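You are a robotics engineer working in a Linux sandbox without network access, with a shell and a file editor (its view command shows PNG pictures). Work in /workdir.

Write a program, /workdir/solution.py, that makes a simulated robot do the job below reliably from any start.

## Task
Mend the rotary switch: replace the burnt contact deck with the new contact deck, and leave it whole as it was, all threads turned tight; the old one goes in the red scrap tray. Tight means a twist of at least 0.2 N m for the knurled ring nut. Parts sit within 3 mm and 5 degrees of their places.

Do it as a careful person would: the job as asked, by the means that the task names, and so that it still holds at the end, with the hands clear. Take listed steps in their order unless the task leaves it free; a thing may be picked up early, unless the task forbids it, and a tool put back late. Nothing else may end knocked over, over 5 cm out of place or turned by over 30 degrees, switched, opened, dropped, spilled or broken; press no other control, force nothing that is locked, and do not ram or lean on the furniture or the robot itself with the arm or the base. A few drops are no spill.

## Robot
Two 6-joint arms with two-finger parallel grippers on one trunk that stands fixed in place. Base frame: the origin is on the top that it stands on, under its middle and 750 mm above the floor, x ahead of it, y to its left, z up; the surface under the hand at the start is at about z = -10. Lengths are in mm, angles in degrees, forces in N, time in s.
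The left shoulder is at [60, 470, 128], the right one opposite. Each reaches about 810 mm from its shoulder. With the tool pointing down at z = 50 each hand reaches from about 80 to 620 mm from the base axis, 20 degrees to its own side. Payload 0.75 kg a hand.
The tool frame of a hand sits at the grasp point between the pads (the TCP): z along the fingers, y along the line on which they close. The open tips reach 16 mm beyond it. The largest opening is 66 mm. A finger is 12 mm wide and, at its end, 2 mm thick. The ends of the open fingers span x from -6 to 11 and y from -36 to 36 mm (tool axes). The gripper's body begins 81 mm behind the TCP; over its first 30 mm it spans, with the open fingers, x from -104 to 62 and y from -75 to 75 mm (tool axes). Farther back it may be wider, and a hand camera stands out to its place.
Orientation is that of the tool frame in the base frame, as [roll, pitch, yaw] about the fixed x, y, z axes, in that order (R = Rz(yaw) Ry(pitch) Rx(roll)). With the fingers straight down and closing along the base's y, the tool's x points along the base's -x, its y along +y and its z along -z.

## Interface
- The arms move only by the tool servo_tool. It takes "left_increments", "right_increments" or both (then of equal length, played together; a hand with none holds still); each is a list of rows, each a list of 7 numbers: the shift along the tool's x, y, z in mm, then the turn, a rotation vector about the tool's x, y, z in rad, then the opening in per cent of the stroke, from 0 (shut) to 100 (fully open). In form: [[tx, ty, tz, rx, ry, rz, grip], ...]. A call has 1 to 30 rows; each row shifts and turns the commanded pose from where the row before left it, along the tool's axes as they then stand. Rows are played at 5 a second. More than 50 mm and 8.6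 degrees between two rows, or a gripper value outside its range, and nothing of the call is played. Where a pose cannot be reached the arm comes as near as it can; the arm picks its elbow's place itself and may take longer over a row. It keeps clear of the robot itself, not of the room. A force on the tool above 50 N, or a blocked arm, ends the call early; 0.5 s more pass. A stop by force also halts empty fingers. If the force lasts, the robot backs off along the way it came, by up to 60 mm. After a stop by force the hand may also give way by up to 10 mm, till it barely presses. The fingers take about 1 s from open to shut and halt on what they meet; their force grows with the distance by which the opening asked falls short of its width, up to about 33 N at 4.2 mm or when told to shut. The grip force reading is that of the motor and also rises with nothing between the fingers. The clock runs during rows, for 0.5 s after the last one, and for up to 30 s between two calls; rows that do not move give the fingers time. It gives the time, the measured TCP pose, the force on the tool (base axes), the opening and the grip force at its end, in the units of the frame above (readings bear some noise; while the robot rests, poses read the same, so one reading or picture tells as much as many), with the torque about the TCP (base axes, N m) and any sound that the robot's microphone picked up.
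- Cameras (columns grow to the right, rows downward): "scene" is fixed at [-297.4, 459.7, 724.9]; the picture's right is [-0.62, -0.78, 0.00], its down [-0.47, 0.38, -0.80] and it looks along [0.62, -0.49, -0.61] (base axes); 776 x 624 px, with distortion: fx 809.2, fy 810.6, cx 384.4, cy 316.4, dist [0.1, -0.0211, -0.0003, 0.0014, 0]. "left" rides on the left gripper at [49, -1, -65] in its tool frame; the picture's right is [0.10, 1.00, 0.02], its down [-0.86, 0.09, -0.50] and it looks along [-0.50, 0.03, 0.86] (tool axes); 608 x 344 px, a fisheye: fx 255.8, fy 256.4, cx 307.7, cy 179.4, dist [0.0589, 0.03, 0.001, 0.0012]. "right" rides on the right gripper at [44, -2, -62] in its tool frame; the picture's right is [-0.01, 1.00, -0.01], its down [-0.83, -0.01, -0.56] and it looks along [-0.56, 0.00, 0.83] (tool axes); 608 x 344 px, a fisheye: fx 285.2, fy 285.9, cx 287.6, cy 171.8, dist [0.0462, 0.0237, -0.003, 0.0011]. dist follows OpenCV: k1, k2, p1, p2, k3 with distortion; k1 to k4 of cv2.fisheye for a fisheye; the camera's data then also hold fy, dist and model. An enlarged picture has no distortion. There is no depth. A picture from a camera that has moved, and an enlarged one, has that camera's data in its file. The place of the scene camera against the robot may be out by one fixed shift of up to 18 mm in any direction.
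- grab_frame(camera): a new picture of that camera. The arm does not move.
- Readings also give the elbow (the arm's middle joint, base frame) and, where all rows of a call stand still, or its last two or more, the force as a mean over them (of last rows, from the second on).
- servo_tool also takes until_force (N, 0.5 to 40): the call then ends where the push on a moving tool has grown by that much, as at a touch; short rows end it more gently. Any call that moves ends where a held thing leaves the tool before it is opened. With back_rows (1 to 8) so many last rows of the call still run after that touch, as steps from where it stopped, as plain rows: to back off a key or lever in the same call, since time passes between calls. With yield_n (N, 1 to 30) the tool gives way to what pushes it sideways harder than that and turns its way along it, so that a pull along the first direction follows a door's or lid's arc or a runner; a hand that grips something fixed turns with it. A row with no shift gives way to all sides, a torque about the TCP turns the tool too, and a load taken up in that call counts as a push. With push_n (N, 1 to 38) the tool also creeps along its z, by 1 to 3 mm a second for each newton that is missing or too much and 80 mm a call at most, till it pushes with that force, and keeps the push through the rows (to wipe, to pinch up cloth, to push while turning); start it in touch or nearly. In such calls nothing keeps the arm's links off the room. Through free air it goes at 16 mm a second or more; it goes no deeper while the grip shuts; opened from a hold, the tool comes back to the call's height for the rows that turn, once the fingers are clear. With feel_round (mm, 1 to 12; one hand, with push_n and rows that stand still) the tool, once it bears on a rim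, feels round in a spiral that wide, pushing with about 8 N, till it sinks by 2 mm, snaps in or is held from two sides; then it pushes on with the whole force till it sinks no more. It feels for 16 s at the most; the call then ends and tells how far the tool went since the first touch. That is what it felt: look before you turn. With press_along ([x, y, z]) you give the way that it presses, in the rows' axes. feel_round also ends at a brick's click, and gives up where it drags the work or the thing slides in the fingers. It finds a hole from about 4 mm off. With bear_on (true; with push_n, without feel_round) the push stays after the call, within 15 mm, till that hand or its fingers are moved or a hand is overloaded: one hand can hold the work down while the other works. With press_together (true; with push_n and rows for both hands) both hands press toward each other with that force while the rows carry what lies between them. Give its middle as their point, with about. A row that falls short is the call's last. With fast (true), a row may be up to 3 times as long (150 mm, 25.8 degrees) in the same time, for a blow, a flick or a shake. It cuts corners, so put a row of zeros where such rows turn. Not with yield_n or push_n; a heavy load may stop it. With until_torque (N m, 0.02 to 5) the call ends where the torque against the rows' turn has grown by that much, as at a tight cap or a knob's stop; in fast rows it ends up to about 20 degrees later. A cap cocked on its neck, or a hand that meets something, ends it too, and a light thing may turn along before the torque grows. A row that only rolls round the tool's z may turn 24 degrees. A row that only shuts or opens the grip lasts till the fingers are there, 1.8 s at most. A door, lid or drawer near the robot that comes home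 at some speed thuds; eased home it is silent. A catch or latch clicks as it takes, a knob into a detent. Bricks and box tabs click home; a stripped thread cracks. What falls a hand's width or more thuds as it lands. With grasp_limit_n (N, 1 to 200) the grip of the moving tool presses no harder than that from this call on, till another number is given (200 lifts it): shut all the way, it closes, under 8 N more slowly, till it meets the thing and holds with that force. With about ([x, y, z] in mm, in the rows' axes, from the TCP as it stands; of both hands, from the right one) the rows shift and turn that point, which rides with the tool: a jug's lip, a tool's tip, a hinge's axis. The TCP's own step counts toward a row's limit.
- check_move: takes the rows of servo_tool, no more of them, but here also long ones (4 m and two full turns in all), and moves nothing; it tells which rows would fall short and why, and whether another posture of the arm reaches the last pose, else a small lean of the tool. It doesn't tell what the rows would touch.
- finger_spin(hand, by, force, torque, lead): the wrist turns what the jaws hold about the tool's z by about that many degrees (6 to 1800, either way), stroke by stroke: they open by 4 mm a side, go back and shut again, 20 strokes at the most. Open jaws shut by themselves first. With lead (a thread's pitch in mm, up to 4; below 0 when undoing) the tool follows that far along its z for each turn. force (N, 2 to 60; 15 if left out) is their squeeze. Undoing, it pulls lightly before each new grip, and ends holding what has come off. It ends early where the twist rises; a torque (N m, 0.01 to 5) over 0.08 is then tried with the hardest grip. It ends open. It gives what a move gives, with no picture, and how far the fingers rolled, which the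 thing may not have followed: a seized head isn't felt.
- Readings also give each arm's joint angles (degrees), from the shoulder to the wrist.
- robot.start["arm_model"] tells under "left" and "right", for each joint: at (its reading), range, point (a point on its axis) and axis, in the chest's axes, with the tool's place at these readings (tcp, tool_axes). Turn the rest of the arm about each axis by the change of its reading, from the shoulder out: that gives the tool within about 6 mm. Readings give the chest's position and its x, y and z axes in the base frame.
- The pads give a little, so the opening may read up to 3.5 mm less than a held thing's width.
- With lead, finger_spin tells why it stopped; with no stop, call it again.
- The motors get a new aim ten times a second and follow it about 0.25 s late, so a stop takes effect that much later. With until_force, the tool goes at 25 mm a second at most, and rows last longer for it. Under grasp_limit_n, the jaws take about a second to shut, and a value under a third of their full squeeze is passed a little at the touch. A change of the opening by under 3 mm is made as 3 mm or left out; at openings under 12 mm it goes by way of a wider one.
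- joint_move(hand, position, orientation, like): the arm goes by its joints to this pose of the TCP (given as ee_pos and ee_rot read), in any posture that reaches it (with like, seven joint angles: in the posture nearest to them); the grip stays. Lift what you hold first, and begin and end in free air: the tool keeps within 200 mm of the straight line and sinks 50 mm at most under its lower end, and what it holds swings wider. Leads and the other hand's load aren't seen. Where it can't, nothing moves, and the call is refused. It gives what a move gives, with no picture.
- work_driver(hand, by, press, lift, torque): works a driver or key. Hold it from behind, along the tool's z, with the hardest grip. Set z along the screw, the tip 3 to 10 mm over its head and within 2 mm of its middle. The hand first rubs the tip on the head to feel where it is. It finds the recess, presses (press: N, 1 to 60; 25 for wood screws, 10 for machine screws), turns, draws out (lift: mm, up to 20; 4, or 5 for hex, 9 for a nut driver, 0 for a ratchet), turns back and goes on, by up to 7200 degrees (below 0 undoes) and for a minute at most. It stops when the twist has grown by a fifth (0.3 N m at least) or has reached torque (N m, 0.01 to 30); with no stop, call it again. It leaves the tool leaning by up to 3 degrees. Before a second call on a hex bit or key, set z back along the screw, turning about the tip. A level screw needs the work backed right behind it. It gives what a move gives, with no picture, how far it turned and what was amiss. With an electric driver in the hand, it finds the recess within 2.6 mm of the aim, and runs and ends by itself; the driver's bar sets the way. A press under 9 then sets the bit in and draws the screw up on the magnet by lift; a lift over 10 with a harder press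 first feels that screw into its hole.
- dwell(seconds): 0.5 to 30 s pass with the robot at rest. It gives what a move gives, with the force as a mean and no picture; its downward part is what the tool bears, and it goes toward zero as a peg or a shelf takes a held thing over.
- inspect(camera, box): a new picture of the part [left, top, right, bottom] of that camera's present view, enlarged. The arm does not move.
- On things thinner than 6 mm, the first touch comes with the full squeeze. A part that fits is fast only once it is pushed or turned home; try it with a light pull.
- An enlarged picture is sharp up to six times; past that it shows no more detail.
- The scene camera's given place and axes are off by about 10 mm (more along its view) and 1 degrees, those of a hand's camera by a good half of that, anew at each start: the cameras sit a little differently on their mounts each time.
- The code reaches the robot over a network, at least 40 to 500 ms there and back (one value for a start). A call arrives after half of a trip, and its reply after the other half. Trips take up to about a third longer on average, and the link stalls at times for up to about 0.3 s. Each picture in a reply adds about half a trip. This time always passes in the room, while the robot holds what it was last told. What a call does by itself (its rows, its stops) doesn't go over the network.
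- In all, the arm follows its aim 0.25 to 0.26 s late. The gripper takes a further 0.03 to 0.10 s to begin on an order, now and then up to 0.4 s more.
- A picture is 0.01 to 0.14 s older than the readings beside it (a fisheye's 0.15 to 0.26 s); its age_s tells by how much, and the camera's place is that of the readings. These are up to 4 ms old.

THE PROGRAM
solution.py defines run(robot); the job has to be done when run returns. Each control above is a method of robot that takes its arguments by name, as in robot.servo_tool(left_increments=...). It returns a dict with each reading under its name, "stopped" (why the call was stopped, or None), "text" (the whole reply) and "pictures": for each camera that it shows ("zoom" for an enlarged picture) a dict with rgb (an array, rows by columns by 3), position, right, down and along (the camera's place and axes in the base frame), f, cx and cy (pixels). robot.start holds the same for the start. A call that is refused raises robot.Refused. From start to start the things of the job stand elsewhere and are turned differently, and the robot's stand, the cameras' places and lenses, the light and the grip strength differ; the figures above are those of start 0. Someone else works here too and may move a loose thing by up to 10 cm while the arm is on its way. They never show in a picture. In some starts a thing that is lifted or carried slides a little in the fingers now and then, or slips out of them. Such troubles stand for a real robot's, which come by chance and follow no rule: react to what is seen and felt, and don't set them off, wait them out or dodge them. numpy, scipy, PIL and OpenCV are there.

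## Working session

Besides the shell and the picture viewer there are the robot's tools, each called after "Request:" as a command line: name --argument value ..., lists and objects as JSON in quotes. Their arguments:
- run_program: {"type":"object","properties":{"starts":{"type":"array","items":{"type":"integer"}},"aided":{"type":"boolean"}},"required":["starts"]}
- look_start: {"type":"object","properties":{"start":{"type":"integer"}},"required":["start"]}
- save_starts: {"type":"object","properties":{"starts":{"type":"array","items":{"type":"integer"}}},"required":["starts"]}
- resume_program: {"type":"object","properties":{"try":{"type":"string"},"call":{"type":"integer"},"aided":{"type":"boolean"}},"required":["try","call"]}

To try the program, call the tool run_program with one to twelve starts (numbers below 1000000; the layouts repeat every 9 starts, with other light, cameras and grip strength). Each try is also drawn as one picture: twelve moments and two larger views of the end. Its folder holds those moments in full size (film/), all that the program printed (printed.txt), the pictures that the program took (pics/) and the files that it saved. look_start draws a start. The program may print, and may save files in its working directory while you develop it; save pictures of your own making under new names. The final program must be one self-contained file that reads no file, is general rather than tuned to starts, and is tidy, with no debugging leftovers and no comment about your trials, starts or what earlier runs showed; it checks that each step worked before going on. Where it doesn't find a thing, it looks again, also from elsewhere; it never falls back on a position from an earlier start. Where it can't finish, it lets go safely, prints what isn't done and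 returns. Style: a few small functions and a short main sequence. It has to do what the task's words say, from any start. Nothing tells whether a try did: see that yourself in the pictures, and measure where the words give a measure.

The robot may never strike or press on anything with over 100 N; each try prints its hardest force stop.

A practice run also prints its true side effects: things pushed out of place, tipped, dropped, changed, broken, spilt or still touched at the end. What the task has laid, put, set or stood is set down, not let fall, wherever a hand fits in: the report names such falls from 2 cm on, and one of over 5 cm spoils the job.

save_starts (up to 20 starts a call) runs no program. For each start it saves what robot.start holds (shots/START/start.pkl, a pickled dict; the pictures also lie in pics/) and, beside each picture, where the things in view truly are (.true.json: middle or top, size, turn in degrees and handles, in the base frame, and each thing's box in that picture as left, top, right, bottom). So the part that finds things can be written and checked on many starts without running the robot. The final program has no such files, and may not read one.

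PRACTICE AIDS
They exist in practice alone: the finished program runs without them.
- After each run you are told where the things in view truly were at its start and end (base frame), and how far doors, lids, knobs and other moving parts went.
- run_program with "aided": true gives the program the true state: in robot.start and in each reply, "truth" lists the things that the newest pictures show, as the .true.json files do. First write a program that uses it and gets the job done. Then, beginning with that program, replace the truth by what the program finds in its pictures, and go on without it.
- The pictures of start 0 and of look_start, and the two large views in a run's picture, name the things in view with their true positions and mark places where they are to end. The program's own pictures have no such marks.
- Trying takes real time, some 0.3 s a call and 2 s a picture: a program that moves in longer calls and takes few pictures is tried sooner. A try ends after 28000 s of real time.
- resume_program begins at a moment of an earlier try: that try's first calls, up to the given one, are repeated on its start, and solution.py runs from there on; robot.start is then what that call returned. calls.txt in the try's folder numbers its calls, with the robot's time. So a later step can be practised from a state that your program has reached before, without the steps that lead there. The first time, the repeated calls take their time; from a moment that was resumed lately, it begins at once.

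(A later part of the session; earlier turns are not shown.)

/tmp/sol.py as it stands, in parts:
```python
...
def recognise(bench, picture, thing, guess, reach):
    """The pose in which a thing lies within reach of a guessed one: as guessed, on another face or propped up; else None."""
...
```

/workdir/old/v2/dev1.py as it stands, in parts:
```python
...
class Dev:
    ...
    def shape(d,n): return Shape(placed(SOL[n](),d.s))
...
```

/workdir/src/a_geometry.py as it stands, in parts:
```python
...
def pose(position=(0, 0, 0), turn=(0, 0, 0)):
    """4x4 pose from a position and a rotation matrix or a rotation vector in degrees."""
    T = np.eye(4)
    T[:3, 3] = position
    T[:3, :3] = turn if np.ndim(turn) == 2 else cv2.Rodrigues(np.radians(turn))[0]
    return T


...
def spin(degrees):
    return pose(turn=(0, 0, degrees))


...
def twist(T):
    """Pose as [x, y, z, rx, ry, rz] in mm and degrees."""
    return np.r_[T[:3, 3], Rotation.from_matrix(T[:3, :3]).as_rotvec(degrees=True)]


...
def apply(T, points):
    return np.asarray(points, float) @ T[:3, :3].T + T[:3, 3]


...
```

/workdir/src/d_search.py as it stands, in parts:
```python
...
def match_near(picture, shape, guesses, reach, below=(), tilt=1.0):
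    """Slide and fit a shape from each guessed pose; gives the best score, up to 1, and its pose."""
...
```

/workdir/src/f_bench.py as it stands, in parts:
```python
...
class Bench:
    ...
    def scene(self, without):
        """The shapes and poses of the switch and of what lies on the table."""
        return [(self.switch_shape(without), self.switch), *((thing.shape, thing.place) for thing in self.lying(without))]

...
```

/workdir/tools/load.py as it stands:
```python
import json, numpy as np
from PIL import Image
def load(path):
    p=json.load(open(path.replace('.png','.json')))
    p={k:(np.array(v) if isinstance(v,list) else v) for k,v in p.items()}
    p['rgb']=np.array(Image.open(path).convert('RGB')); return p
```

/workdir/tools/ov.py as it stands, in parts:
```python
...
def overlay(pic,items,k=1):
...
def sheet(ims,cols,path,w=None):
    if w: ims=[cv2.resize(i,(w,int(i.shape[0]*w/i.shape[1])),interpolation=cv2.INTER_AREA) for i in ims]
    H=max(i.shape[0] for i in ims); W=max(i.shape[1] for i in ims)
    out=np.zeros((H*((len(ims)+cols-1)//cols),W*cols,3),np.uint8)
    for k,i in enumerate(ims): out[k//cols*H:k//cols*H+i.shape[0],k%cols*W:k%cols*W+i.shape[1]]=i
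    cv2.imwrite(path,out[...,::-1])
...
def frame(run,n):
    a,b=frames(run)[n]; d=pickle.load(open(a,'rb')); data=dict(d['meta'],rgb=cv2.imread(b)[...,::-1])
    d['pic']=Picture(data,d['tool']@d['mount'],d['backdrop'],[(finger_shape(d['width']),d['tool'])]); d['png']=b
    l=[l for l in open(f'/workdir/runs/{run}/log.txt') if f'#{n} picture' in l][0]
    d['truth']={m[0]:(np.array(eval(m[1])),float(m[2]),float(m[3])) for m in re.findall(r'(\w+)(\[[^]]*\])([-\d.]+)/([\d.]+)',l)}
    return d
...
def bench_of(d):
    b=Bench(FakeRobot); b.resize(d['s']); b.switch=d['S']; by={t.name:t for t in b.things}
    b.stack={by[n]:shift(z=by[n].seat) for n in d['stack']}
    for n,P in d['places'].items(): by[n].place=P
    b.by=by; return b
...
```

```bash
cd /workdir && cat src/f_bench.py src/g_finding.py
```

```text
from e_arm import *


# ---------------------------------------------------------------- what stands where

class Thing:
    """A loose thing. Its underside is at seat when it is home on the spindle, and first meets the spindle at entry.

    To be fitted, it is gripped from above, the hand at one of the yaws and the fingertips hold mm over its underside.
    Any other grip goes for its core, so high up its axis. The rests are the turns with which it may lie on the table.
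    Turned by its period, it is as before.
    """

    def __init__(self, name, solids, seat=0.0, entry=0.0, hold=0.0, core=0.0, rests=(), yaws=(0, 180), period=360):
        self.name, self.solids, self.seat, self.entry, self.hold, self.core = name, solids, seat, entry, hold, core
        self.rests = [pose(turn=turn) for turn in ((0, 0, 0), *rests)]
        self.yaws, self.period = yaws, period
        self.place, self.lost_at = None, None
        self.resize(1)

    def resize(self, factor):
        self.solids = placed(self.solids, np.diag([factor, factor, factor, 1]))
        self.shape = Shape(self.solids)
        self.outline, self.seat, self.entry = self.shape.outline(), self.seat * factor, self.entry * factor

    def grasp(self, yaw):
        """The tool's pose in the thing's frame, for fitting it."""
        return hanging((0, 0, self.hold), yaw) @ inv(TIP)

    def lying(self, spot, prop=0):
        """Poses in which it may lie with its middle over this spot: on any face, or on a broad one and propped up."""
        rests = self.rests if not prop else [pose(turn=spin(way)[:3, 0] * prop) @ rest for way in range(0, 360, 90)
                                             for rest in (self.rests[0], self.rests[-1])]
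        return [pose(spot) @ self.shape.grounded(spin(yaw) @ rest @ pose(-self.shape.middle))
                for rest in rests for yaw in range(0, 360 if tilt_of(rest) else self.period, 24)]


def span_of(part, grip):
    """A part's width between the fingers."""
    return np.ptp(apply(grip, part.shape.corners[part.shape.corners[:, 2] > part.core])[:, 1])


class Bench:
    """The arms and all that is known of the table, whose top is at z = 0."""

    def __init__(self, robot):
        self.arms = [Arm(robot, "left"), Arm(robot, "right")]
        self.body, self.tray = Thing("switch", body_solids()), Thing("scrap tray", tray_solids(), period=180)
        self.burnt = Thing("burnt deck", burnt_solids(), 48.63, 82.4, 3.5, 7.4, SLAB_RESTS)
        self.deck = Thing("new deck", deck_solids(), 48.63, 82.4, 3.5, 7.4, SLAB_RESTS)
        self.plate = Thing("scale plate", plate_solids(), 63.6, 82.4, 0, 4, SLAB_RESTS)
        self.nut = Thing("ring nut", nut_solids(), 72.2, 82.4, 0, 5.3, NUT_RESTS, (90,), 1)
        self.knob = Thing("knob", knob_solids(), 82.82, 94.2, 17.5, 20, KNOB_RESTS, (90, 270))
        self.things = [self.tray, self.burnt, self.deck, self.plate, self.nut, self.knob]
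        self.stack = dict.fromkeys((self.burnt, self.plate, self.nut, self.knob))  # poses on the switch, from the bottom up
        self.switch, self.scale, self.worker = None, 1.0, None
        self.post = Shape(post_solids()).outline()
        self.map_table(np.ones(GRID.shape[:2], bool))
        self.resize(1.03)

    def resize(self, factor):
        self.scale *= factor
        for thing in (self.body, *self.things[1:]):
            thing.resize(factor)
        self.stack = {part: shift(z=part.seat) for part in self.stack}

    def switch_shape(self, without=None):
        """The switch with the parts that are on it now."""
        parts = [placed(part.solids, T) for part, T in self.stack.items() if part is not without]
        return Shape(sum(parts, self.body.solids))

    def other(self, arm):
        return self.arms[arm is self.arms[0]]

    def map_table(self, bare):
        """Note where the table is bare, and how far each cell lies inside what is large and unknown."""
        self.bare = cv2.morphologyEx(bare.astype(np.uint8), cv2.MORPH_CLOSE, np.ones((3, 3))) > 0
        self.beyond = 70 - distances(distances(~self.bare) < 70)

    def lying(self, without):
        return [thing for thing in self.things if thing.place is not None and thing not in (without, *self.stack)]

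    def scene(self, without):
        """The shapes and poses of the switch and of what lies on the table."""
        return [(self.switch_shape(without), self.switch), *((thing.shape, thing.place) for thing in self.lying(without))]

    def obstacles(self, without):
        """Points on the robot's post, the switch and what lies on the table."""
        fitted = [self.body.outline, *(apply(T, part.outline) for part, T in self.stack.items())]
        return np.concatenate([self.post, *(apply(thing.place, thing.outline) for thing in self.lying(without)),
                               *(apply(self.switch, points) for points in fitted if without not in self.stack)])

    def strain(self, arm, T, part, place):
        """How ill it suits an arm to hold a part at this place with the tool at T: under 1 where it is in reach and clear."""
        corners = apply(T, HAND_CORNERS)
        depths = (intrusion(apply(inv(T), self.obstacles(part)), span_of(part, inv(T) @ place) + GAPE),
                  12 - corners[:, 2].min(), (self.beyond[cells(corners)] - corners[:, 2] / 2).max())
        return 2 * max(0, *depths) + arm.contortion(T)


# ---------------------------------------------------------------- moving about

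SCANS = ((-15, 25, 65, 105), (150, 85, 45, 5, -50, -100))  # yaws of the hands for a first look round, and for a second


def travel(bench, arm, T):
    """Move over everything on the table to T, with the tool hanging on the way."""
    hang = apply(arm.grip, arm.load.outline)[:, 2].max() if arm.load else 0
    cruise = max(114 * bench.scale + max(hang, 38), T[2, 3])
    if norm((T - arm.tool)[:2, 3]) > 12 or abs(arm.roll_at(T) - arm.roll_at(arm.tool)) > 20:
        if arm.tool[2, 3] < cruise - 5 or tilt_of(arm.tool @ DOWN) > 10:
            arm.glide(hanging((*arm.tool[:2, 3], cruise), heading(arm.tool)), 15)
        arm.go(hanging((*T[:2, 3], cruise), heading(T)))
    arm.glide(T, 15)


def home(arm, yaw=20):
    return hanging((250, 270 * arm.sign, 215), -yaw * arm.sign)


def retire(bench, arm):
    if norm((home(arm) - arm.tool)[:3, 3]) > 30:
        travel(bench, arm, home(arm))


def scan(bench, yaws):
    """Wide pictures all over the table, from hands that turn on the spot."""
    for arm in bench.arms:
        retire(bench, arm)
    for arm in bench.arms:
        for yaw in yaws:
            arm.go(home(arm, yaw))
            yield arm, arm.look(wide=True)
from f_bench import *


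# ---------------------------------------------------------------- finding the switch

def seek(shape, views):
    """The best match of an upright shape in the arms' views: its score, and the arm that saw it with its pose."""
    return best((score, (arm, T)) for arm, picture in views for score, T in [hunt(picture, shape)])


def seek_switch(bench):
    for yaws in SCANS:
        score, found = seek(bench.switch_shape(), scan(bench, yaws))
        if score > 0.62:
            return found
    raise Trouble("the switch is nowhere to be seen")


def sight_switch(bench, arm, rough=False):
    """The switch's pose as the hand sees it."""
    picture, shape = arm.look(), bench.switch_shape()
    share, T = fit(picture, shape, bench.switch, (5, 5, 5, 1.5, 1.5, 2))
    if rough or share < 0.7:
        guesses = [bench.switch @ spin(yaw + flip) for yaw in (-8, 0, 8) for flip in {0, 180 * rough}]
        slid = [slide(picture, shape, guess, 50)[1] for guess in guesses]
        share, T = best(fit(picture, shape, T, (20, 20, 20, 6, 6, 10), reaches=(24, 16, 10, 6, 4, 3)) for T in slid)
    log('  switch', share, twist(inv(bench.switch) @ T))
    if share < 0.4:
        raise Setback("the switch doesn't look as it should")
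    return T


def upright(T):
    """The turn that stands T upright."""
    return pose(turn=np.degrees(np.cross(T[:3, 2], (0, 0, 1))))


def settle_switch(bench, arm, seen):
    """Take the switch to stand level on the table where this hand sees it."""
    tcp = pose(arm.tool[:3, 3])
    level = tcp @ upright(seen) @ inv(tcp) @ seen
    bench.switch = shift(*level[:2, 3]) @ spin(yaw_of(level))
    arm.anchor(seen, bench.switch)


def measure_switch(bench, arm):
    """Find the switch's size and heading from how it seems to shift as the hand moves over it."""
    eyes, sights = [], []
    for x, y in ((-35, 10), (35, 10), (35, -25), (-35, -25), (0, 0)):
        arm.glide(bench.switch @ hanging((x, y, 158), 90), 15)
        seen = sight_switch(bench, arm)
        eyes.append((arm.tool @ arm.mount)[:3, 3])
        sights.append(apply(seen, (0, 0, 55)) - eyes[-1])
    eyes, sights = ((np.array(v) - np.mean(v, axis=0)) @ (1, 1j, 0) for v in (eyes, sights))
    ratio = -np.vdot(sights, eyes) / np.vdot(sights, sights)
    log('measure', abs(ratio) * bench.scale, np.angle(ratio, deg=True), np.abs(eyes + ratio * sights))
    bench.resize(abs(ratio))
    bench.switch = bench.switch @ spin(np.angle(ratio, deg=True))
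    arm.anchor(seen, bench.switch)
    settle_switch(bench, arm, sight_switch(bench, arm))


def survey(bench):
    """Find the switch, tie both hands' readings to it, then map the table and find the new deck and the tray."""
    for arm in bench.arms:
        travel(bench, arm, home(arm))
        arm.calibrate()
    settle_switch(bench, *seek_switch(bench))
    near, far = sorted(bench.arms, key=lambda arm: norm(bench.switch[:3, 3] - arm.shoulder))
    bench.worker = near
    travel(bench, near, hanging(bench.switch[:3, 3] + (0, 0, 185)))
    settle_switch(bench, near, sight_switch(bench, near, rough=True))
    measure_switch(bench, near)
    retire(bench, near)
    travel(bench, far, bench.switch @ hanging((0, 15, 190), 90))
    far.anchor(sight_switch(bench, far, rough=True), bench.switch)
    views = list(scan(bench, SCANS[0][::-1]))
    bench.map_table(np.any([bare_table(picture) for _, picture in views], axis=0))
    for thing in (bench.tray, bench.deck):
        score, (_, thing.place) = seek(thing.shape, views)
        log('seek', thing.name, score, twist(thing.place))
        if score < 0.62:
            search(bench, thing)
    log('worker', bench.worker.side, twist(bench.switch), [(twist(pose(a.offset, a.skew))) for a in bench.arms])


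def view_switch(bench, yaw):
    """Bring the empty hand over the switch and tie its readings to it for this yaw."""
    arm = bench.worker
    retire(bench, bench.other(arm))
    travel(bench, arm, bench.switch @ hanging((0, 0, 140 * bench.scale), yaw))
    arm.open_to(66)
    arm.anchor(sight_switch(bench, arm), bench.switch)


# ---------------------------------------------------------------- finding the parts

def find_on_spindle(bench, part):
    """Look whether, and how, a part sits on the spindle."""
    view_switch(bench, 90)
    picture, rest = bench.worker.look(), [(bench.switch_shape(without=part), bench.switch)]
    bench.stack.pop(part, None)
    part.place, part.lost_at = None, bench.switch[:3, 3]
    for yaws, enough in (((0,), 0.65), (range(0, part.period, 10), 0.5)):
        share, T = best(fit(picture, part.shape, bench.switch @ shift(z=z) @ spin(yaw), (1, 1, 4, 1, 1, 5), rest)
                        for z in np.arange(part.seat, bench.knob.entry + 3, 3.5) for yaw in yaws)
        log('  spindle', part.name, share, twist(inv(bench.switch @ shift(z=part.seat)) @ T))
        if share > enough:
            part.place = by_its_print(bench, picture, T) if part is bench.plate else T
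            bench.stack[part] = inv(bench.switch) @ part.place
            return


def by_its_print(bench, picture, T):
    """Of the scale plate's two poses that have the outline T, the one that has the print on the right face."""
    shape = bench.plate.shape
    over = pose(shape.middle, (0, 180, 0)) @ pose(-shape.middle)
    shown, hidden = sorted((T, T @ over), key=lambda T: -apply(inv(T), picture.place[:3, 3])[2])
    strip = np.array([(x, y, 7.9) for x in np.arange(-9, 9, 0.5) for y in np.arange(17, 24, 0.5)]) * bench.scale
    pixels = picture.project([apply(shown @ spin(yaw), strip) for yaw in (0, 90, 180, 270)])
    fingers = cv2.dilate((draw(picture, [])[0] > 0).astype(np.uint8), np.ones((25, 25)))
    clear = picture.shows(pixels) & (fingers[tuple(np.clip(pixels, 0, picture.size - 1).astype(int).T[::-1])].T == 0)
    red = picture.sample(pixels)[clear, 0]
    log('  print', np.mean(red < 0.6 * np.median(red)), len(red))
    return shown if np.mean(red < 0.6 * np.median(red)) > 0.02 else hidden


def recognise(bench, picture, thing, guess, reach):
    """The pose in which a thing lies within reach of a guessed one: as guessed, on another face or propped up; else None."""
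    shape, below = thing.shape, bench.scene(thing)
    spot = np.r_[apply(guess, shape.middle)[:2], apply(guess, shape.corners)[:, 2].min()]
    turned = [pose(spot) @ spin(yaw) @ pose(-spot) @ guess for yaw in range(0, thing.period, 30)]
    score, T = match_near(picture, shape, turned, reach, below)
    log('  seen', thing.name, score, twist(inv(guess) @ T))
    for props, enough in (((0,), 0.75), ((20, 45), 0.62)):
        if score < enough and thing is not bench.tray:
            guesses = [T for prop in props for T in thing.lying(spot, prop)]
            score, T = best([(score + 0.02, T), match_near(picture, shape, guesses, reach, below, 3 + props[0])])
            log('  seen more', props, score, T[:3, 3], tilt_of(T))
    middle = apply(T, shape.middle)
    in_switch = (np.abs(apply(inv(bench.switch), middle)) < (20, 20, bench.deck.seat)).all()
    return T if score > 0.55 and bench.beyond[cells(middle)] < 5 and not in_switch else None


def look_at(bench, arm, part):
    """Look from close by where a part lies."""
    if part in bench.stack:
        return arm.anchor(sight_switch(bench, arm), bench.switch)
    was, picture = part.place, arm.look()
    part.place, part.lost_at = recognise(bench, picture, part, was, 40), was[:3, 3] * (1, 1, 0)
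    if part.place is None:
        raise Setback(f"the {part.name} is not where it was")
    if part is bench.plate:
        part.place = by_its_print(bench, picture, part.place)
    part.place = min((part.place @ spin(yaw) for yaw in range(0, 360, part.period)), key=lambda T: norm(T - was))


def leads(bench, thing):
    """Spots where a lost thing may be: where it was, where something unknown covers the table, by or on what is known."""
    if thing.lost_at is not None:
        yield thing.lost_at
    for yaws in SCANS:
        views, known = list(scan(bench, yaws)), bench.obstacles(thing)
        for arm in bench.arms:
            bare = np.any([bare_table(picture) for seer, picture in views if seer is arm], axis=0)
            spots = blobs(bare | (bench.beyond > -10), thing.shape.radius)
            yield from [spot for spot in spots if norm((known - spot)[:, :2], axis=1).min() > 15][:3]
        yield from apply(bench.switch, [(0, -50, 3), (55, 0, 6), (0, 50, 3), (-55, 0, 6), (0, 0, thing.seat)])
        yield from [T[:3, 3] for _, T in bench.scene(thing)[1:]]


def search(bench, thing):
    """Look from above at one lead after another until a lost thing shows."""
    thing.place = None
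    for spot in leads(bench, thing):
        guess, (x, y) = pose(spot), bench.switch[:2, 3] - spot[:2]
        views = [(arm, hanging((*spot[:2], 160), np.degrees(np.arctan2(y, x)) + turn), abs(turn) / 90)
                 for arm in bench.arms for turn in range(-150, 181, 30)]
        arm, T, _ = min(views, key=lambda view: bench.strain(*view[:2], thing, guess) + view[2])
        log('lead', thing.name, spot, arm.side, bench.strain(arm, T, thing, guess))
        if bench.strain(arm, T, thing, guess) < 30:
            retire(bench, bench.other(arm))
            travel(bench, arm, T)
            arm.open_to(66)
            thing.place = recognise(bench, arm.look(), thing, guess, 80)
            if thing.place is not None:
                return
    raise Trouble(f"the {thing.name} is nowhere to be seen")


def locate(bench, thing):
    """Find a thing again that has gone from where it was."""
    if thing in bench.stack:
        thing.place = bench.switch @ bench.stack[thing]
    if thing.place is None and thing is not bench.tray and norm(thing.lost_at - bench.switch[:3, 3]) < 60:
        find_on_spindle(bench, thing)
    if thing.place is None:
        search(bench, thing)
```

```bash
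cd /workdir && cat src/h_handling.py src/i_job.py
```

```text
from g_finding import *


# ---------------------------------------------------------------- choosing grasps and places

LEANS = (0, 20, 40, 62, 90, 118, 140, 160, 180, -20, -40, -62, -90, -118, -140, -160)
Grasp = namedtuple("Grasp", "cost arm pose")  # the tool's pose is given in the part's frame


def cheapest(grasps):
    return min(grasps, key=lambda grasp: grasp.cost)


def fitting_grasp(bench, arm, part, place):
    """The best grasp with which this arm could take a part from this place and fit it."""
    grasps = []
    for yaw in part.yaws:
        roll = abs(arm.roll_at(bench.switch @ part.grasp(yaw)))
        for T in (spin(turn) @ part.grasp(yaw) for turn in range(0, 360, max(part.period, 30))):
            cost = bench.strain(arm, place @ T, part, place) + max(0, roll - 168) + roll / 400 + max(0, tilt_of(place) - 8)
            grasps.append(Grasp(cost, arm, T))
    return cheapest(grasps)


def rest_for(part, grasp):
    """The most upright way to lie in which a part can be set down out of this grasp."""
    return min(part.rests, key=lambda rest: max(tilt_of(rest @ grasp @ DOWN), 68))


def shifting_grasp(bench, part, place):
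    """The best grasp of either arm, from any side, for moving a part from this place and getting it more upright."""
    grasps = [fitting_grasp(bench, arm, part, place) for arm in bench.arms]
    pinch = (0, 0, part.core) - 3 * place[2, :3]
    for yaw in range(0, 360, 30 if part is bench.nut else 90):
        for lean in (0, 180) if part in bench.stack else LEANS:
            T = hanging(pinch, yaw, lean) @ inv(TIP)
            if tilt_of(place @ T @ DOWN) < 56:
                rest = rest_for(part, T)
                cost = 1 + tilt_of(rest) / 15 + sum((tilt_of(P @ T @ DOWN) / 50) ** 2 for P in (place, rest))
                grasps += [Grasp(cost + bench.strain(arm, place @ T, part, place), arm, T) for arm in bench.arms]
    return cheapest(grasps)


def roomy_spots(bench, part, arms):
    """Spots on the bare table, the best first: clear of other things, near the switch and in reach of just these arms."""
    free = bench.bare.copy()
    free[cells(bench.obstacles(part))] = False
    merit = np.minimum(distances(free), 72) - 0.03 * norm(GRID - bench.switch[:3, 3], axis=-1) - np.maximum(0, 150 - GRID[..., 0])
    for arm in bench.arms:
        stretch = norm((GRID - arm.shoulder)[..., :2], axis=-1)
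        merit -= np.interp(stretch, *(((0, 290, 380, 530, 1000), (600, 0, 0, 10, 950)) if arm in arms else ((560, 620), (8, 0))))
    return GRID[::3, ::3].reshape(-1, 3)[np.argsort(-merit[::3, ::3], axis=None)]


def free_spot(bench, arm, taker):
    """A pose on the bare table where the arm can set its load down, and from which the taker can go on with it."""
    part, grasp = arm.load, inv(arm.grip)
    x, _, z = (rest_for(part, grasp) @ grasp)[2, :3]
    turn = hanging((0, 0, 0), 0, np.clip(np.degrees(np.arctan2(x, -z)), -50, 50)) @ arm.grip
    lying = part.shape.grounded(pose(turn=turn[:3, :3]) @ pose(-part.shape.middle))

    def cost(T):
        next_grasp = fitting_grasp(bench, taker, part, T) if tilt_of(T) < 8 else shifting_grasp(bench, part, T)
        return bench.strain(arm, T @ grasp, part, T) + next_grasp.cost + abs(wrap(heading(T @ grasp) - heading(arm.tool))) / 150

    spots = roomy_spots(bench, part, (arm, taker))
    places = [(rank, pose(spots[rank ** 2]) @ spin(yaw) @ lying) for rank in range(14) for yaw in range(0, 360, 15)]
    return min(places, key=lambda pair: 0.15 * pair[0] + cost(pair[1]))[1]


# ---------------------------------------------------------------- picking up and putting down

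def check_hold(bench, arm):
    """Look how the held part lies between the fingers."""
    part, picture = arm.load, arm.look()
    picture.fingers = [(finger_shape(arm.width, -45, apply(arm.grip, part.shape.corners)[:, 2].min()), arm.tool)]
    axes = np.abs(arm.grip[:3, :3].T)
    doubt = np.r_[axes @ (3, 1, 3), axes @ ((0.7, 1, 0.01) if part is bench.nut else (1, 2, 1.5))]
    guesses = [arm.tool @ shift(x, 0, z) @ arm.grip for x in (0, -3, 3) for z in (0, -2, 3, 6)]
    below = bench.scene(part)
    share, T = best(fit(picture, part.shape, T, doubt, below) for T in guesses)
    log('  held', part.name, share, 'moved', twist(inv(arm.tool @ arm.grip) @ T), 'in tool', (inv(arm.tool) @ T)[:3, 3], 'w', arm.width)
    if share > 0.35:
        arm.grip = inv(arm.tool) @ T


def bite(part, grip):
    """How far a part reaches in between the fingers."""
    return TIP[2, 3] - apply(grip, part.outline)[:, 2].min()


def hover(bench, part, grasp):
    """Bring the open hand just short of a grasp, looking until the part is seen to lie still before it."""
    arm, depth = grasp.arm, bite(part, inv(grasp.pose))
    retire(bench, bench.other(arm))
    arm.open_to(span_of(part, inv(grasp.pose)) + 2 * GAPE)
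    travel(bench, arm, part.place @ grasp.pose @ shift(z=-depth - 36))
    for _ in range(5):
        look_at(bench, arm, part)
        if bench.strain(arm, part.place @ grasp.pose, part, part.place) > grasp.cost + 6:
            raise Setback(f"the {part.name} calls for another grasp")
        short = part.place @ grasp.pose @ shift(z=-depth - 13)
        if norm(twist(inv(arm.tool) @ short)) < 7:
            return arm.reach(short @ shift(z=5), 1.5)
        travel(bench, arm, short)
        arm.reach(short, 3)
    raise Setback(f"the hand doesn't get over the {part.name}")


def close_on(bench, part, grasp):
    """Lower the fingers round a part, by feel where they come near what it lies on, and grip it."""
    arm, goal, span = grasp.arm, part.place @ grasp.pose, span_of(part, inv(grasp.pose))
    gap = apply(goal @ TIP, [(-5, 0, 0), (5, 0, 0)])[:, 2].min() - apply(part.place, part.outline)[:, 2].min()
    by_feel = 10 if grasp.cost > 1.5 else 2.5 if gap < 2.5 else 0
    arm.open_to(span + GAPE)
    arm.reach(shift(z=by_feel) @ goal, 1.2)
    if by_feel:
        arm.creep(goal[2, 3] - (3 if gap < 1 and part not in bench.stack else -0.5), 3)
    arm.open_to(0)
    log('  gripped', arm.width, span, twist(inv(arm.tool) @ goal))
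    if not arm.spans(span):
        raise Setback(f"the fingers missed the {part.name}")
    x, _, z = (inv(arm.tool) @ goal)[:3, 3]
    arm.load, arm.grip, arm.span, part.place = part, shift(x, 0, z) @ inv(grasp.pose), span, None


def pick(bench, part, grasp):
    """Grip a part, on the table or on the spindle, lift it clear and see how it is held."""
    arm = grasp.arm
    log('pick', arm.side, part.name, heading(grasp.pose), tilt_of(grasp.pose @ DOWN), grasp.cost, twist(part.place))
    if grasp.cost > 40:
        raise Trouble(f"no hand can get at the {part.name}")
    hover(bench, part, grasp)
    close_on(bench, part, grasp)
    if part in bench.stack:
        draw_off(bench, arm, part)
    else:
        arm.glide(shift(z=20) @ arm.tool)
    check_hold(bench, arm)


def draw_off(bench, arm, part):
    """Pull the gripped part straight up until it is off the spindle."""
    if not arm.creep(arm.tool[2, 3] + 8, 32 if part is bench.knob else 15):
        arm.glide(arm.tool, free=False)
        let_go(arm)
        raise Setback(f"the {part.name} doesn't come off")
    arm.rise(bench.knob.entry - apply(bench.stack.pop(part), part.outline)[:, 2].min())


def let_go(arm):
    """Open the fingers and draw them back."""
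    part, arm.load = arm.load, None
    part.place = arm.tool @ arm.grip
    arm.open_to(arm.span + GAPE)
    arm.glide(shift(z=26 + bite(part, arm.grip)) @ arm.tool, free=False)


def put_down(bench, arm, T):
    """Lower the held part at T until it touches, and let go."""
    log('put_down', arm.side, arm.load.name, twist(T), tilt_of(T))
    travel(bench, arm, shift(z=26) @ T @ inv(arm.grip))
    check_hold(bench, arm)
    arm.reach(shift(z=16) @ T @ inv(arm.grip), 4)
    arm.creep((T @ inv(arm.grip))[2, 3] - 14, 4)
    log('  touched at', twist(inv(T) @ arm.tool @ arm.grip))
    if (arm.tool @ arm.grip - T)[2, 3] > 11:
        bench.bare &= norm(GRID - T[:3, 3], axis=-1) > 30
        raise Setback(f"something lies under the {arm.load.name}")
    let_go(arm)


def set_aside(bench, arm, taker):
    put_down(bench, arm, free_spot(bench, arm, taker))


def make_ready(bench, arm, part):
    """A grasp with which the arm can fit a part. While it lies awkwardly or out of reach, either arm shifts it first."""
    for _ in range(4):
        fitting, shifting = fitting_grasp(bench, arm, part, part.place), shifting_grasp(bench, part, part.place)
        if fitting.cost < shifting.cost + 2.5:
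            return fitting
        pick(bench, part, shifting)
        set_aside(bench, shifting.arm, arm)
    raise Setback(f"the {part.name} doesn't come to lie right")
from h_handling import *


# ---------------------------------------------------------------- work on the spindle

THREAD = 6.0  # how far above its seat the nut leaves the thread


def is_seated(bench, part):
    """Whether the part is seen to be down on the spindle; the nut may still stand on top of its thread."""
    if part in bench.stack:
        find_on_spindle(bench, part)
    if part not in bench.stack:
        return False
    error = twist(shift(z=-part.seat) @ bench.stack[part])
    return error[2] < 2.6 + THREAD * (part is bench.nut) and norm(error[3:]) < 4.5


def sink(bench, arm, depth):
    """Lower the held part, wiggling it where it meets a rim; tells whether it got down the spindle to this depth."""
    for wiggles in range(4):
        if wiggles:
            arm.wiggle()
        arm.creep(depth + inv(arm.grip)[2, 3] - 6, 6)
        x, y, z = (inv(bench.switch) @ arm.tool @ arm.grip)[:3, 3]
        log('  down', twist(inv(bench.switch) @ arm.tool @ arm.grip), depth, arm.force)
        if z < depth + 3 or np.hypot(x, y) > 3.5:
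            return np.hypot(x, y) <= 3.5
    return False


def lower_onto(bench, arm, depth):
    """Feel the held part down the spindle to this depth, trying round about the axis where it doesn't go."""
    part = arm.load
    travel(bench, arm, bench.switch @ shift(z=bench.knob.entry + 14) @ inv(arm.grip))
    for attempt in range(5):
        aside = spin(137.5 * attempt)[:2, 0] * 0.9 * np.sqrt(attempt)
        for height in sorted({bench.knob.entry if attempt == 0 else part.entry, part.entry})[::-1]:
            check_hold(bench, arm)
            arm.reach(bench.switch @ shift(*aside, height + 4) @ inv(arm.grip), 0.8)
        log('  try', attempt, aside, twist(inv(bench.switch) @ arm.tool @ arm.grip))
        if sink(bench, arm, depth):
            return
        arm.glide(shift(z=part.entry + 9 - (arm.tool @ arm.grip)[2, 3]) @ arm.tool, free=False)
    raise Setback(f"the {part.name} doesn't go onto the spindle")


def grip_nut(bench, roll, aside=0.0):
    """Take a new grip on the nut, with the wrist's last joint at this angle."""
    arm, span = bench.worker, span_of(bench.nut, pose())
    arm.open_to(span + GAPE)
    arm.roll(roll - arm.roll_at(arm.command))
    arm.reach(hanging(apply(bench.switch, (0, 0, bench.nut.seat + 19)), yaw_of(arm.tool @ DOWN)) @ shift(x=-aside), 1.2)
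    arm.open_to(0)
    if not arm.spans(span):
        raise Setback("the fingers missed the ring nut")


def unscrew(bench):
    for _ in range(8):
        grip_nut(bench, -155)
        bench.worker.roll(310)
        log('  stroke', bench.worker.torque, bench.worker.width, (inv(bench.switch) @ bench.worker.tool)[:3, 3])
    bench.worker.open_to(bench.worker.width + GAPE)
    find_on_spindle(bench, bench.nut)


def nip_up(bench, running):
    """Turn the nut on in small steps; tells whether its twist got well over the 0.2 N m that is asked."""
    arm = bench.worker
    for aim in (0.36, 0.32, 0.28, 0.25):
        grip_nut(bench, 15, 2)
        twists = []
        while len(twists) < 10:
            arm.roll(-3)
            twists.append(arm.torque - running)
            log('     ramp', arm.torque)
            if twists[-1] > aim:
                log('  tight', arm.torque, running, aim)
                return True
        if max(twists) < 0.1:
            break
    return False


def tighten(bench):
    """Run the nut down until its twist rises over what the wrist's friction reads as, and nip it up."""
    arm, running = bench.worker, [0.06]
    for _ in range(13):
        grip_nut(bench, 155)
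        if arm.roll(-310, 12, until_torque=0.2):
            running.append(arm.torque)
            log('  stroke', arm.torque, arm.width, (inv(bench.switch) @ arm.tool)[:3, 3])
        elif nip_up(bench, np.median(running)):
            return arm.open_to(arm.width + GAPE)
    raise Setback("the ring nut doesn't come tight")


# ---------------------------------------------------------------- the steps of the job

def take_off(bench, part):
    arm = bench.worker
    locate(bench, part)
    if part is bench.nut and part in bench.stack:
        view_switch(bench, 90)
        unscrew(bench)
    if part in bench.stack:
        pick(bench, part, fitting_grasp(bench, arm, part, part.place))
        set_aside(bench, arm, arm)
    clear_away(bench, part)


def clear_away(bench, part):
    """See that a part which has fallen doesn't stay on or beside the switch."""
    locate(bench, part)
    if norm((part.place - bench.switch)[:2, 3]) < 85:
        grasp = shifting_grasp(bench, part, part.place)
        pick(bench, part, grasp)
        set_aside(bench, grasp.arm, bench.worker)


def in_tray(bench, part):
    x, y, z = np.abs(apply(inv(bench.tray.place) @ part.place, part.shape.middle))
    return x < 45 and y < 30 and z < 30


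def scrap(bench, part):
    tray = bench.tray
    locate(bench, tray)
    locate(bench, part)
    if in_tray(bench, part):
        return
    arm = min(bench.arms, key=lambda arm: norm(tray.place[:3, 3] - arm.shoulder))
    pick(bench, part, make_ready(bench, arm, part))
    over = min((hanging((0, 0, 0), yaw) for yaw in (90, 270)), key=lambda T: abs(arm.roll_at(tray.place @ T)))
    travel(bench, arm, tray.place @ over @ shift(-25, 0, -170))
    look_at(bench, arm, tray)
    put_down(bench, arm, shift(*tray.place[:2, 3], 4) @ spin(yaw_of(tray.place @ over @ arm.grip)))
    travel(bench, arm, tray.place @ over @ shift(0, 0, -150))
    look_at(bench, arm, tray)
    look_at(bench, arm, part)
    if not in_tray(bench, part):
        raise Setback(f"the {part.name} is not in the tray")


def put_on(bench, part):
    arm = bench.worker
    locate(bench, part)
    if is_seated(bench, part):
        return
    clear_away(bench, part)
    grasp = make_ready(bench, arm, part)
    yaw, was = min(part.yaws, key=lambda yaw: abs(wrap(yaw - heading(grasp.pose)))), part.place
    view_switch(bench, yaw)
    pick(bench, part, grasp)
    if bite(part, arm.grip) < bite(part, inv(grasp.pose)) - 4:
        put_down(bench, arm, was)
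        raise Setback(f"the {part.name} has slid in the fingers")
    arm.grip = arm.grip @ spin(heading(grasp.pose) - yaw)
    depth = part.seat + THREAD * (part is bench.nut)
    lower_onto(bench, arm, depth + 4 * (part is bench.knob))
    if part is bench.knob:
        arm.creep(0, 32)
        log('  pushed', twist(inv(bench.switch) @ arm.tool @ arm.grip), depth, arm.force)
        arm.glide(arm.tool, free=False)
    bench.stack[part] = shift(z=depth)
    let_go(arm)
    if not is_seated(bench, part):
        raise Setback(f"the {part.name} is not seated")


def screw_on(bench, nut):
    put_on(bench, nut)
    tighten(bench)
    if not is_seated(bench, nut) or bench.stack[nut][2, 3] > nut.seat + 3:
        unscrew(bench)
        raise Setback("the ring nut sticks short of its seat")


def recover(bench):
    """Get the hands clear and empty after a setback, and note what they have lost."""
    for arm in bench.arms:
        arm.note(arm.robot.dwell(seconds=1))
        if arm.load and (arm.load in bench.stack or not arm.spans(arm.span)):
            log('LOST', arm.load.name, twist(arm.tool))
            arm.load.lost_at, arm.load = arm.tool[:3, 3] * (1, 1, 0), None
        if not arm.load:
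            arm.open_to(arm.width + GAPE)
        arm.rise(max(0, 150 - arm.tool[2, 3]))
    for arm in bench.arms:
        if arm.load:
            set_aside(bench, arm, arm)


def stand_down(bench):
    """Set down whatever the hands still hold, and take them out of the way."""
    recover(bench)
    for arm in bench.arms:
        retire(bench, arm)


def persist(bench, step, *parts):
    """Do a step; after a setback, take it up again from how things then stand."""
    reason = None
    for _ in range(10):
        try:
            log('STEP', step.__name__, *[part.name for part in parts])
            import devtools; devtools.save(bench)  # DEV
            if reason:
                recover(bench)
            return step(bench, *parts)
        except Setback as setback:
            log('SETBACK', setback)
            reason = setback
    raise Trouble(reason)


def run(robot):
    import devtools; robot = devtools.Log(robot)  # DEV
    bench = Bench(robot)
    devtools.STATE['bench'] = bench  # DEV
    steps = [(take_off, bench.knob), (take_off, bench.nut), (take_off, bench.plate), (scrap, bench.burnt),
             (put_on, bench.deck), (put_on, bench.plate), (screw_on, bench.nut), (put_on, bench.knob)]
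    try:
        persist(bench, survey)
        while steps:
            persist(bench, *steps[0])
            del steps[0]
    except Trouble as trouble:
        print(f"Stopped: {trouble}. Not done:", ", ".join(f"{step.__name__} {part.name}" for step, part in steps))
    try:
        persist(bench, stand_down)
    except Trouble as trouble:
        print(f"The hands are not clear: {trouble}")
```

```bash
cd /workdir && cat tools/ov.py tools/show.py tools/sum.sh tools/seg.sh tools/ed.py tools/dev_solution.py tools/build.py; grep -n "STEP\|seen\|picture" runs/029_start27/log.txt | sed -n 1,400p | grep -A14 "STEP scrap" | cut -c1-200
```

```text
import sys; sys.path[:0]=['/workdir/src','/workdir/tools']
from d_search import *
from load import load
import pickle,glob,time
np.set_printoptions(precision=2,suppress=True,linewidth=200)
def overlay(pic,items,k=1):
    im=cv2.resize(pic.soft.astype(np.uint8),None,fx=k,fy=k,interpolation=cv2.INTER_CUBIC)
    for i,(sh,T) in enumerate(items):
        e,al,px,n,st=visible_edges(pic,sh,T,items[:i],items[i+1:])
        if not len(e): continue
        o,c=seek_steps(pic,px,n,st,3)
        for p,oo,cc in zip(px,o,c):
            cv2.circle(im,tuple(np.round(((p+.5)*k-.5)*16).astype(int).tolist()),14,(0,255,0) if abs(oo)<1.3 and cc>.3 else (255,0,255),-1,shift=4)
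    return im
def sheet(ims,cols,path,w=None):
    if w: ims=[cv2.resize(i,(w,int(i.shape[0]*w/i.shape[1])),interpolation=cv2.INTER_AREA) for i in ims]
    H=max(i.shape[0] for i in ims); W=max(i.shape[1] for i in ims)
    out=np.zeros((H*((len(ims)+cols-1)//cols),W*cols,3),np.uint8)
    for k,i in enumerate(ims): out[k//cols*H:k//cols*H+i.shape[0],k%cols*W:k%cols*W+i.shape[1]]=i
    cv2.imwrite(path,out[...,::-1])
from i_job import *
import re
def frames(run):
    pk=sorted(glob.glob(f'/workdir/runs/{run}/[0-9]*.pkl')); pn=sorted([f for f in glob.glob(f'/workdir/runs/{run}/pics/*.png') if '/000_' not in f and 'scene' not in f],key=lambda f:int(f.split('/')[-1].split('_')[0]))
    return {int(a[-8:-4]):(a,b) for a,b in zip(pk,pn)}
def frame(run,n):
    a,b=frames(run)[n]; d=pickle.load(open(a,'rb')); data=dict(d['meta'],rgb=cv2.imread(b)[...,::-1])
    d['pic']=Picture(data,d['tool']@d['mount'],d['backdrop'],[(finger_shape(d['width']),d['tool'])]); d['png']=b
    l=[l for l in open(f'/workdir/runs/{run}/log.txt') if f'#{n} picture' in l][0]
    d['truth']={m[0]:(np.array(eval(m[1])),float(m[2]),float(m[3])) for m in re.findall(r'(\w+)(\[[^]]*\])([-\d.]+)/([\d.]+)',l)}
    return d
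class FakeRobot: start=pickle.load(open('/workdir/shots/0/start.pkl','rb'))
def bench_of(d):
    b=Bench(FakeRobot); b.resize(d['s']); b.switch=d['S']; by={t.name:t for t in b.things}
    b.stack={by[n]:shift(z=by[n].seat) for n in d['stack']}
    for n,P in d['places'].items(): by[n].place=P
    b.by=by; return b
def crop(im,pic,P,k,r):
    c=((pic.project(np.array(P,float))+.5)*k).astype(int); im=np.pad(im,((r,r),(r,r),(0,0))); return im[c[1]:c[1]+2*r,c[0]:c[0]+2*r]
import sys; sys.path.insert(0,'/workdir/tools')
from ov import *
ims=[]
for a in sys.argv[3:]:
    run,ns=a.split(':'); F=frames(run)
    for n in ns.split(','): ims.append(cv2.imread(F[max(k for k in F if k<=int(n))][1])[...,::-1])
sheet(ims,int(sys.argv[1]),'/tmp/a.png',int(sys.argv[2]))
#!/bin/bash
# setbacks and retries of a run number
for d in $(ls -dv /workdir/runs/$1_start*); do echo "== $(basename $d) $(grep '^worker' $d/log.txt | cut -d' ' -f2) $(grep '^measure' $d/log.txt | cut -d' ' -f2) $(grep '^  tight' $d/log.txt) tries $(grep -c '^  try' $d/log.txt)"; awk '/^STEP/{s=$0} /^      #/{n=$1} /^(SETBACK|LOST)/{print n, substr(s,6), "|", substr($0,1,110)}' $d/log.txt; done
#!/bin/bash
# log of a run between two call numbers; 4th arg: extra filter-out regex
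awk -v a=$2 -v b=$3 '/^      #/{n=substr($1,2)+0} n>=a&&n<=b' /workdir/runs/$1/log.txt | grep -vE "${4:-NOTHING}" | sed -E 's/ +/ /g; s/, /,/g; s/\[ /[/g' | cut -c1-${5:-200}
def edit(p,*pairs):
    p='/workdir/src/'+p; s=open(p).read()
    for a,b in pairs:
        assert s.count(a)==1,(p,a,s.count(a))
        s=s.replace(a,b)
    open(p,'w').write(s)
def redef(p,name,text):
    import re
    p='/workdir/src/'+p; s=open(p).read()
    m=re.search(r'^( *)(def|class) '+name+r'\b.*\n(?:(?:\1 +.*)?\n)*',s,re.M); assert m,name
    tail=m.group(0)[len(m.group(0).rstrip('\n')):]
    open(p,'w').write(s[:m.start()]+(text.strip('\n')+tail if text.strip() else '')+s[m.end():])
import sys; sys.path.insert(0,'/workdir/src')
from i_job import run
"""Concatenate src/*.py into one self-contained solution.py (no logging)."""
import ast, re, sys
parts=['a_geometry','b_vision','c_parts','d_search','e_arm','f_bench','g_job']
import os
parts=[p for p in sorted(x[:-3] for x in os.listdir('/workdir/src') if re.match(r'[a-z]_\w+\.py$',x))]
out=[]
for p in parts:
    text=open(f'/workdir/src/{p}.py').read()
    lines=text.split('\n')
    drop=set()
    for node in ast.walk(ast.parse(text)):
        if isinstance(node,ast.Expr) and isinstance(node.value,ast.Call) and getattr(node.value.func,'id','')=='log':
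            drop|=set(range(node.lineno-1,node.end_lineno))
    keep=[l for i,l in enumerate(lines) if i not in drop and '# DEV' not in l and not re.match(r'from [a-z]_\w+ import \*',l)]
    out.append('\n'.join(keep).strip('\n'))
text='\n\n\n'.join(out)+'\n'
text=re.sub(r'\n{4,}','\n\n\n',text)
compile(text,'solution.py','exec')
dest=sys.argv[1] if len(sys.argv)>1 else '/workdir/solution.py'
open(dest,'w').write(text)
print(len(text.split('\n')),'lines; longest',max(map(len,text.split('\n'))))
394:STEP scrap burnt deck
402:      #284 picture deck[193.0, -26.0, -2.0]-24.0/0 plat[197.0, 207.0, -5.0]-79.0/0 nut[276.0, 235.0, -4.0]-15.0/0 knob[184.0, 111.0, 3.0]-90.0/0 burnt[300.0, 106.0, 48.0]-82.0/0 tray[287.0, -186.0
406:      #287 picture deck[193.0, -26.0, -2.0]-24.0/0 plat[197.0, 207.0, -5.0]-79.0/0 nut[276.0, 235.0, -4.0]-15.0/0 knob[184.0, 111.0, 3.0]-90.0/0 burnt[300.0, 106.0, 48.0]-82.0/0 tray[287.0, -186.0
428:      #300 picture deck[193.0, -26.0, -2.0]-24.0/0 plat[197.0, 207.0, -5.0]-79.0/0 nut[276.0, 235.0, -4.0]-15.0/0 knob[184.0, 111.0, 3.0]-90.0/0 burnt[300.0, 105.0, 106.0]-82.0/0 tray[287.0, -186.
436:      #305 picture deck[193.0, -26.0, -2.0]-24.0/0 plat[197.0, 207.0, -5.0]-79.0/0 nut[276.0, 235.0, -4.0]-15.0/0 knob[184.0, 111.0, 3.0]-90.0/0 burnt[286.0, -9.0, 44.0]-81.0/2 tray[287.0, -186.0,
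477:      #328 picture deck[193.0, -26.0, -2.0]-24.0/0 plat[197.0, 207.0, -5.0]-79.0/0 nut[276.0, 235.0, -4.0]-15.0/0 knob[184.0, 111.0, 3.0]-90.0/0 burnt[286.0, -10.0, -2.0]-80.0/0 tray[287.0, -186.0
489:      #335 picture deck[193.0, -26.0, -2.0]-24.0/0 plat[197.0, 207.0, -5.0]-79.0/0 nut[276.0, 235.0, -4.0]-15.0/0 knob[184.0, 111.0, 3.0]-90.0/0 burnt[286.0, -10.0, -2.0]-80.0/0 tray[287.0, -186.0
503:      #343 picture deck[193.0, -26.0, -2.0]-24.0/0 plat[197.0, 207.0, -5.0]-79.0/0 nut[276.0, 235.0, -4.0]-15.0/0 knob[184.0, 111.0, 3.0]-90.0/0 burnt[286.0, -10.0, 13.0]-81.0/1 tray[287.0, -186.0
510:      #348 picture deck[193.0, -26.0, -2.0]-24.0/0 plat[197.0, 207.0, -5.0]-79.0/0 nut[276.0, 235.0, -4.0]-15.0/0 knob[184.0, 111.0, 3.0]-90.0/0 burnt[307.0, -180.0, 150.0]-177.0/1 tray[287.0, -18
516:      #352 picture deck[193.0, -26.0, -2.0]-24.0/0 plat[197.0, 207.0, -5.0]-79.0/0 nut[276.0, 235.0, -4.0]-15.0/0 knob[184.0, 111.0, 3.0]-90.0/0 burnt[288.0, -184.0, 29.0]-177.0/1 tray[287.0, -186
543:      #367 picture deck[193.0, -26.0, -2.0]-24.0/0 plat[197.0, 207.0, -5.0]-79.0/0 nut[276.0, 235.0, -4.0]-15.0/0 knob[184.0, 111.0, 3.0]-90.0/0 burnt[286.0, -188.0, 2.0]-177.0/0 tray[287.0, -186.
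545:STEP put_on new deck
555:      #375 picture deck[193.0, -26.0, -2.0]-24.0/0 plat[197.0, 207.0, -5.0]-79.0/0 nut[276.0, 235.0, -4.0]-15.0/0 knob[184.0, 111.0, 3.0]-90.0/0 burnt[286.0, -188.0, 2.0]-177.0/0 tray[287.0, -186.
564:      #381 picture deck[193.0, -26.0, -2.0]-24.0/0 plat[197.0, 207.0, -5.0]-79.0/0 nut[276.0, 235.0, -4.0]-15.0/0 knob[184.0, 111.0, 3.0]-90.0/0 burnt[286.0, -188.0, 2.0]-177.0/0 tray[287.0, -186.
568:      #384 picture deck[193.0, -26.0, -2.0]-24.0/0 plat[197.0, 207.0, -5.0]-79.0/0 nut[276.0, 235.0, -4.0]-15.0/0 knob[184.0, 111.0, 3.0]-90.0/0 burnt[286.0, -188.0, 2.0]-177.0/0 tray[287.0, -186.
```

```bash
cd /workdir && cat > /tmp/t1.py <<'E'
import sys; sys.path.insert(0,'/workdir/tools')
from ov import *
ims=[]
for st in range(27,39):
    run=f'029_start{st}'
    L=open(f'runs/{run}/log.txt').read().split('STEP put_on new deck')[0]
    n=int(re.findall(r'#(\d+) picture',L)[-1])
    d=frame(run,n); b=bench_of(d); pic=d['pic']
    b.tray.place=recognise(b,pic,b.tray,b.tray.place,40)
    guess=b.burnt.place; shape=b.burnt.shape
    spot = np.r_[apply(guess, shape.middle)[:2], apply(guess, shape.corners)[:, 2].min()]
    turned = [pose(spot) @ spin(yaw) @ pose(-spot) @ guess for yaw in range(0, 360, 30)]
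    s,T=match_near(pic,shape,turned,40,b.scene(b.burnt))
    print(st,n,s,twist(inv(guess)@T), fit(pic,shape,T,(1,)*6,b.scene(b.burnt))[0])
    ims.append(overlay(pic,[(b.tray.shape,b.tray.place),(shape,T)]))
sheet(ims,4,'/tmp/a.png',480)
E
python /tmp/t1.py
```

```text
Traceback (most recent call last):
  File "/tmp/t1.py", line 9, in <module>
    b.tray.place=recognise(b,pic,b.tray,b.tray.place,40)
                 ~~~~~~~~~^^^^^^^^^^^^^^^^^^^^^^^^^^^^^^
  File "/workdir/src/g_finding.py", line 131, in recognise
    spot = np.r_[apply(guess, shape.middle)[:2], apply(guess, shape.corners)[:, 2].min()]
                 ~~~~~^^^^^^^^^^^^^^^^^^^^^
  File "/workdir/src/a_geometry.py", line 53, in apply
    return np.asarray(points, float) @ T[:3, :3].T + T[:3, 3]
                                       ~^^^^^^^^
TypeError: 'NoneType' object is not subscriptable
```

View /tmp/a.png

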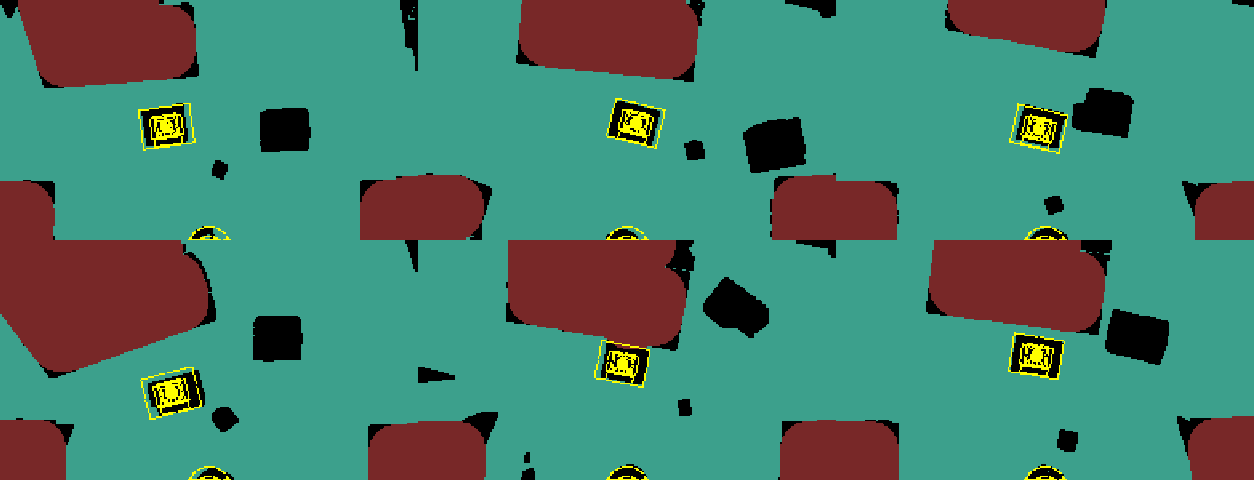

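```bash
cd /workdir && python - <<'E'
import pickle
d=pickle.load(open('runs/029_start27/0367.pkl','rb')); print({k:(v is not None) for k,v in d['places'].items()})
E
sed -i "s/    b.tray.place=recognise(b,pic,b.tray,b.tray.place,40)/    t=d['truth']['tray']; b.tray.place=recognise(b,pic,b.tray,shift(*t[0][:2])@spin(t[1]),40)/" /tmp/t1.py && python /tmp/t1.py
```

```text
{'scrap tray': False, 'burnt deck': True, 'new deck': True, 'scale plate': True, 'ring nut': True, 'knob': True}
  seen scrap tray 0.65 [-1.32  1.76 -1.45  0.18  0.07 -0.59]
27 367 0.4795568305592349 [-5.48  0.57  1.04 -0.03 -0.02  0.1 ] 0.35807860262008734
  seen scrap tray 0.73 [ 3.15 -5.39  3.26 -0.39  0.01  0.12]
28 373 0.7145904228728042 [ 0.65  5.28 -0.84 -0.    0.18  0.06] 0.7393162393162394
  seen scrap tray 0.8 [ 2.82  0.33 -0.54 -0.64 -0.1   0.33]
29 324 0.36203585035428054 [  17.49    4.07   -4.02   -2.17   -1.31 -179.83] 0.2857142857142857
  seen scrap tray 0.67 [18.35  1.16  5.52  0.67 -0.05 -0.59]
30 441 0.2811527889942436 [  23.63    8.9    -1.11   -1.4    -0.57 -179.02] 0.205761316872428
  seen scrap tray 0.66 [ 7.53 -2.91 -7.05 -0.24 -0.01  2.51]
31 353 0.7612485118465279 [-0.92  5.93 -1.47 -0.09  0.06 -0.5 ] 0.7946768060836502
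  seen scrap tray 0.71 [-1.92 -4.25 -2.15 -1.08 -0.08  1.64]
32 365 0.39948729268262084 [16.64  1.02  6.5   0.44  0.11 90.71] 0.33088235294117646
  seen scrap tray 0.7 [-2.24  4.26  1.09  0.64 -0.01 -0.48]
33 331 0.7945944213670147 [-2.44  3.36 -1.48 -0.07  0.46  0.16] 0.8305785123966942
  seen scrap tray 0.69 [-3.8   2.79  6.24 -0.59  0.06  0.89]
34 339 0.7566889972093115 [ 0.31  0.52 -1.39 -0.03 -0.38 -0.37] 0.8024193548387096
  seen scrap tray 0.78 [-5.7  -0.87 -8.62 -0.31 -0.49 -0.08]
35 369 0.27857896067747256 [ 31.32 -35.35  -0.67   0.5    0.79 -92.23] 0.28169014084507044
  seen scrap tray 0.84 [-1.15  2.85 -0.91  0.32 -0.06 -0.55]
36 352 0.4303050060741237 [  -4.06    4.12   -4.29   -0.45   -0.73 -179.98] 0.532520325203252
  seen scrap tray 0.73 [ 2.76 -5.99  2.19 -0.41  0.06 -0.06]
37 355 0.7107113495360327 [ 0.96 -1.25 -2.71 -0.07  0.03 -0.27] 0.7962962962962963
  seen scrap tray 0.71 [ 2.8   0.29 -0.56 -0.9   0.03  0.22]
38 337 0.708766176960522 [-0.43 -5.26 -3.93 -0.15  0.01 -0.22] 0.8120300751879699
```

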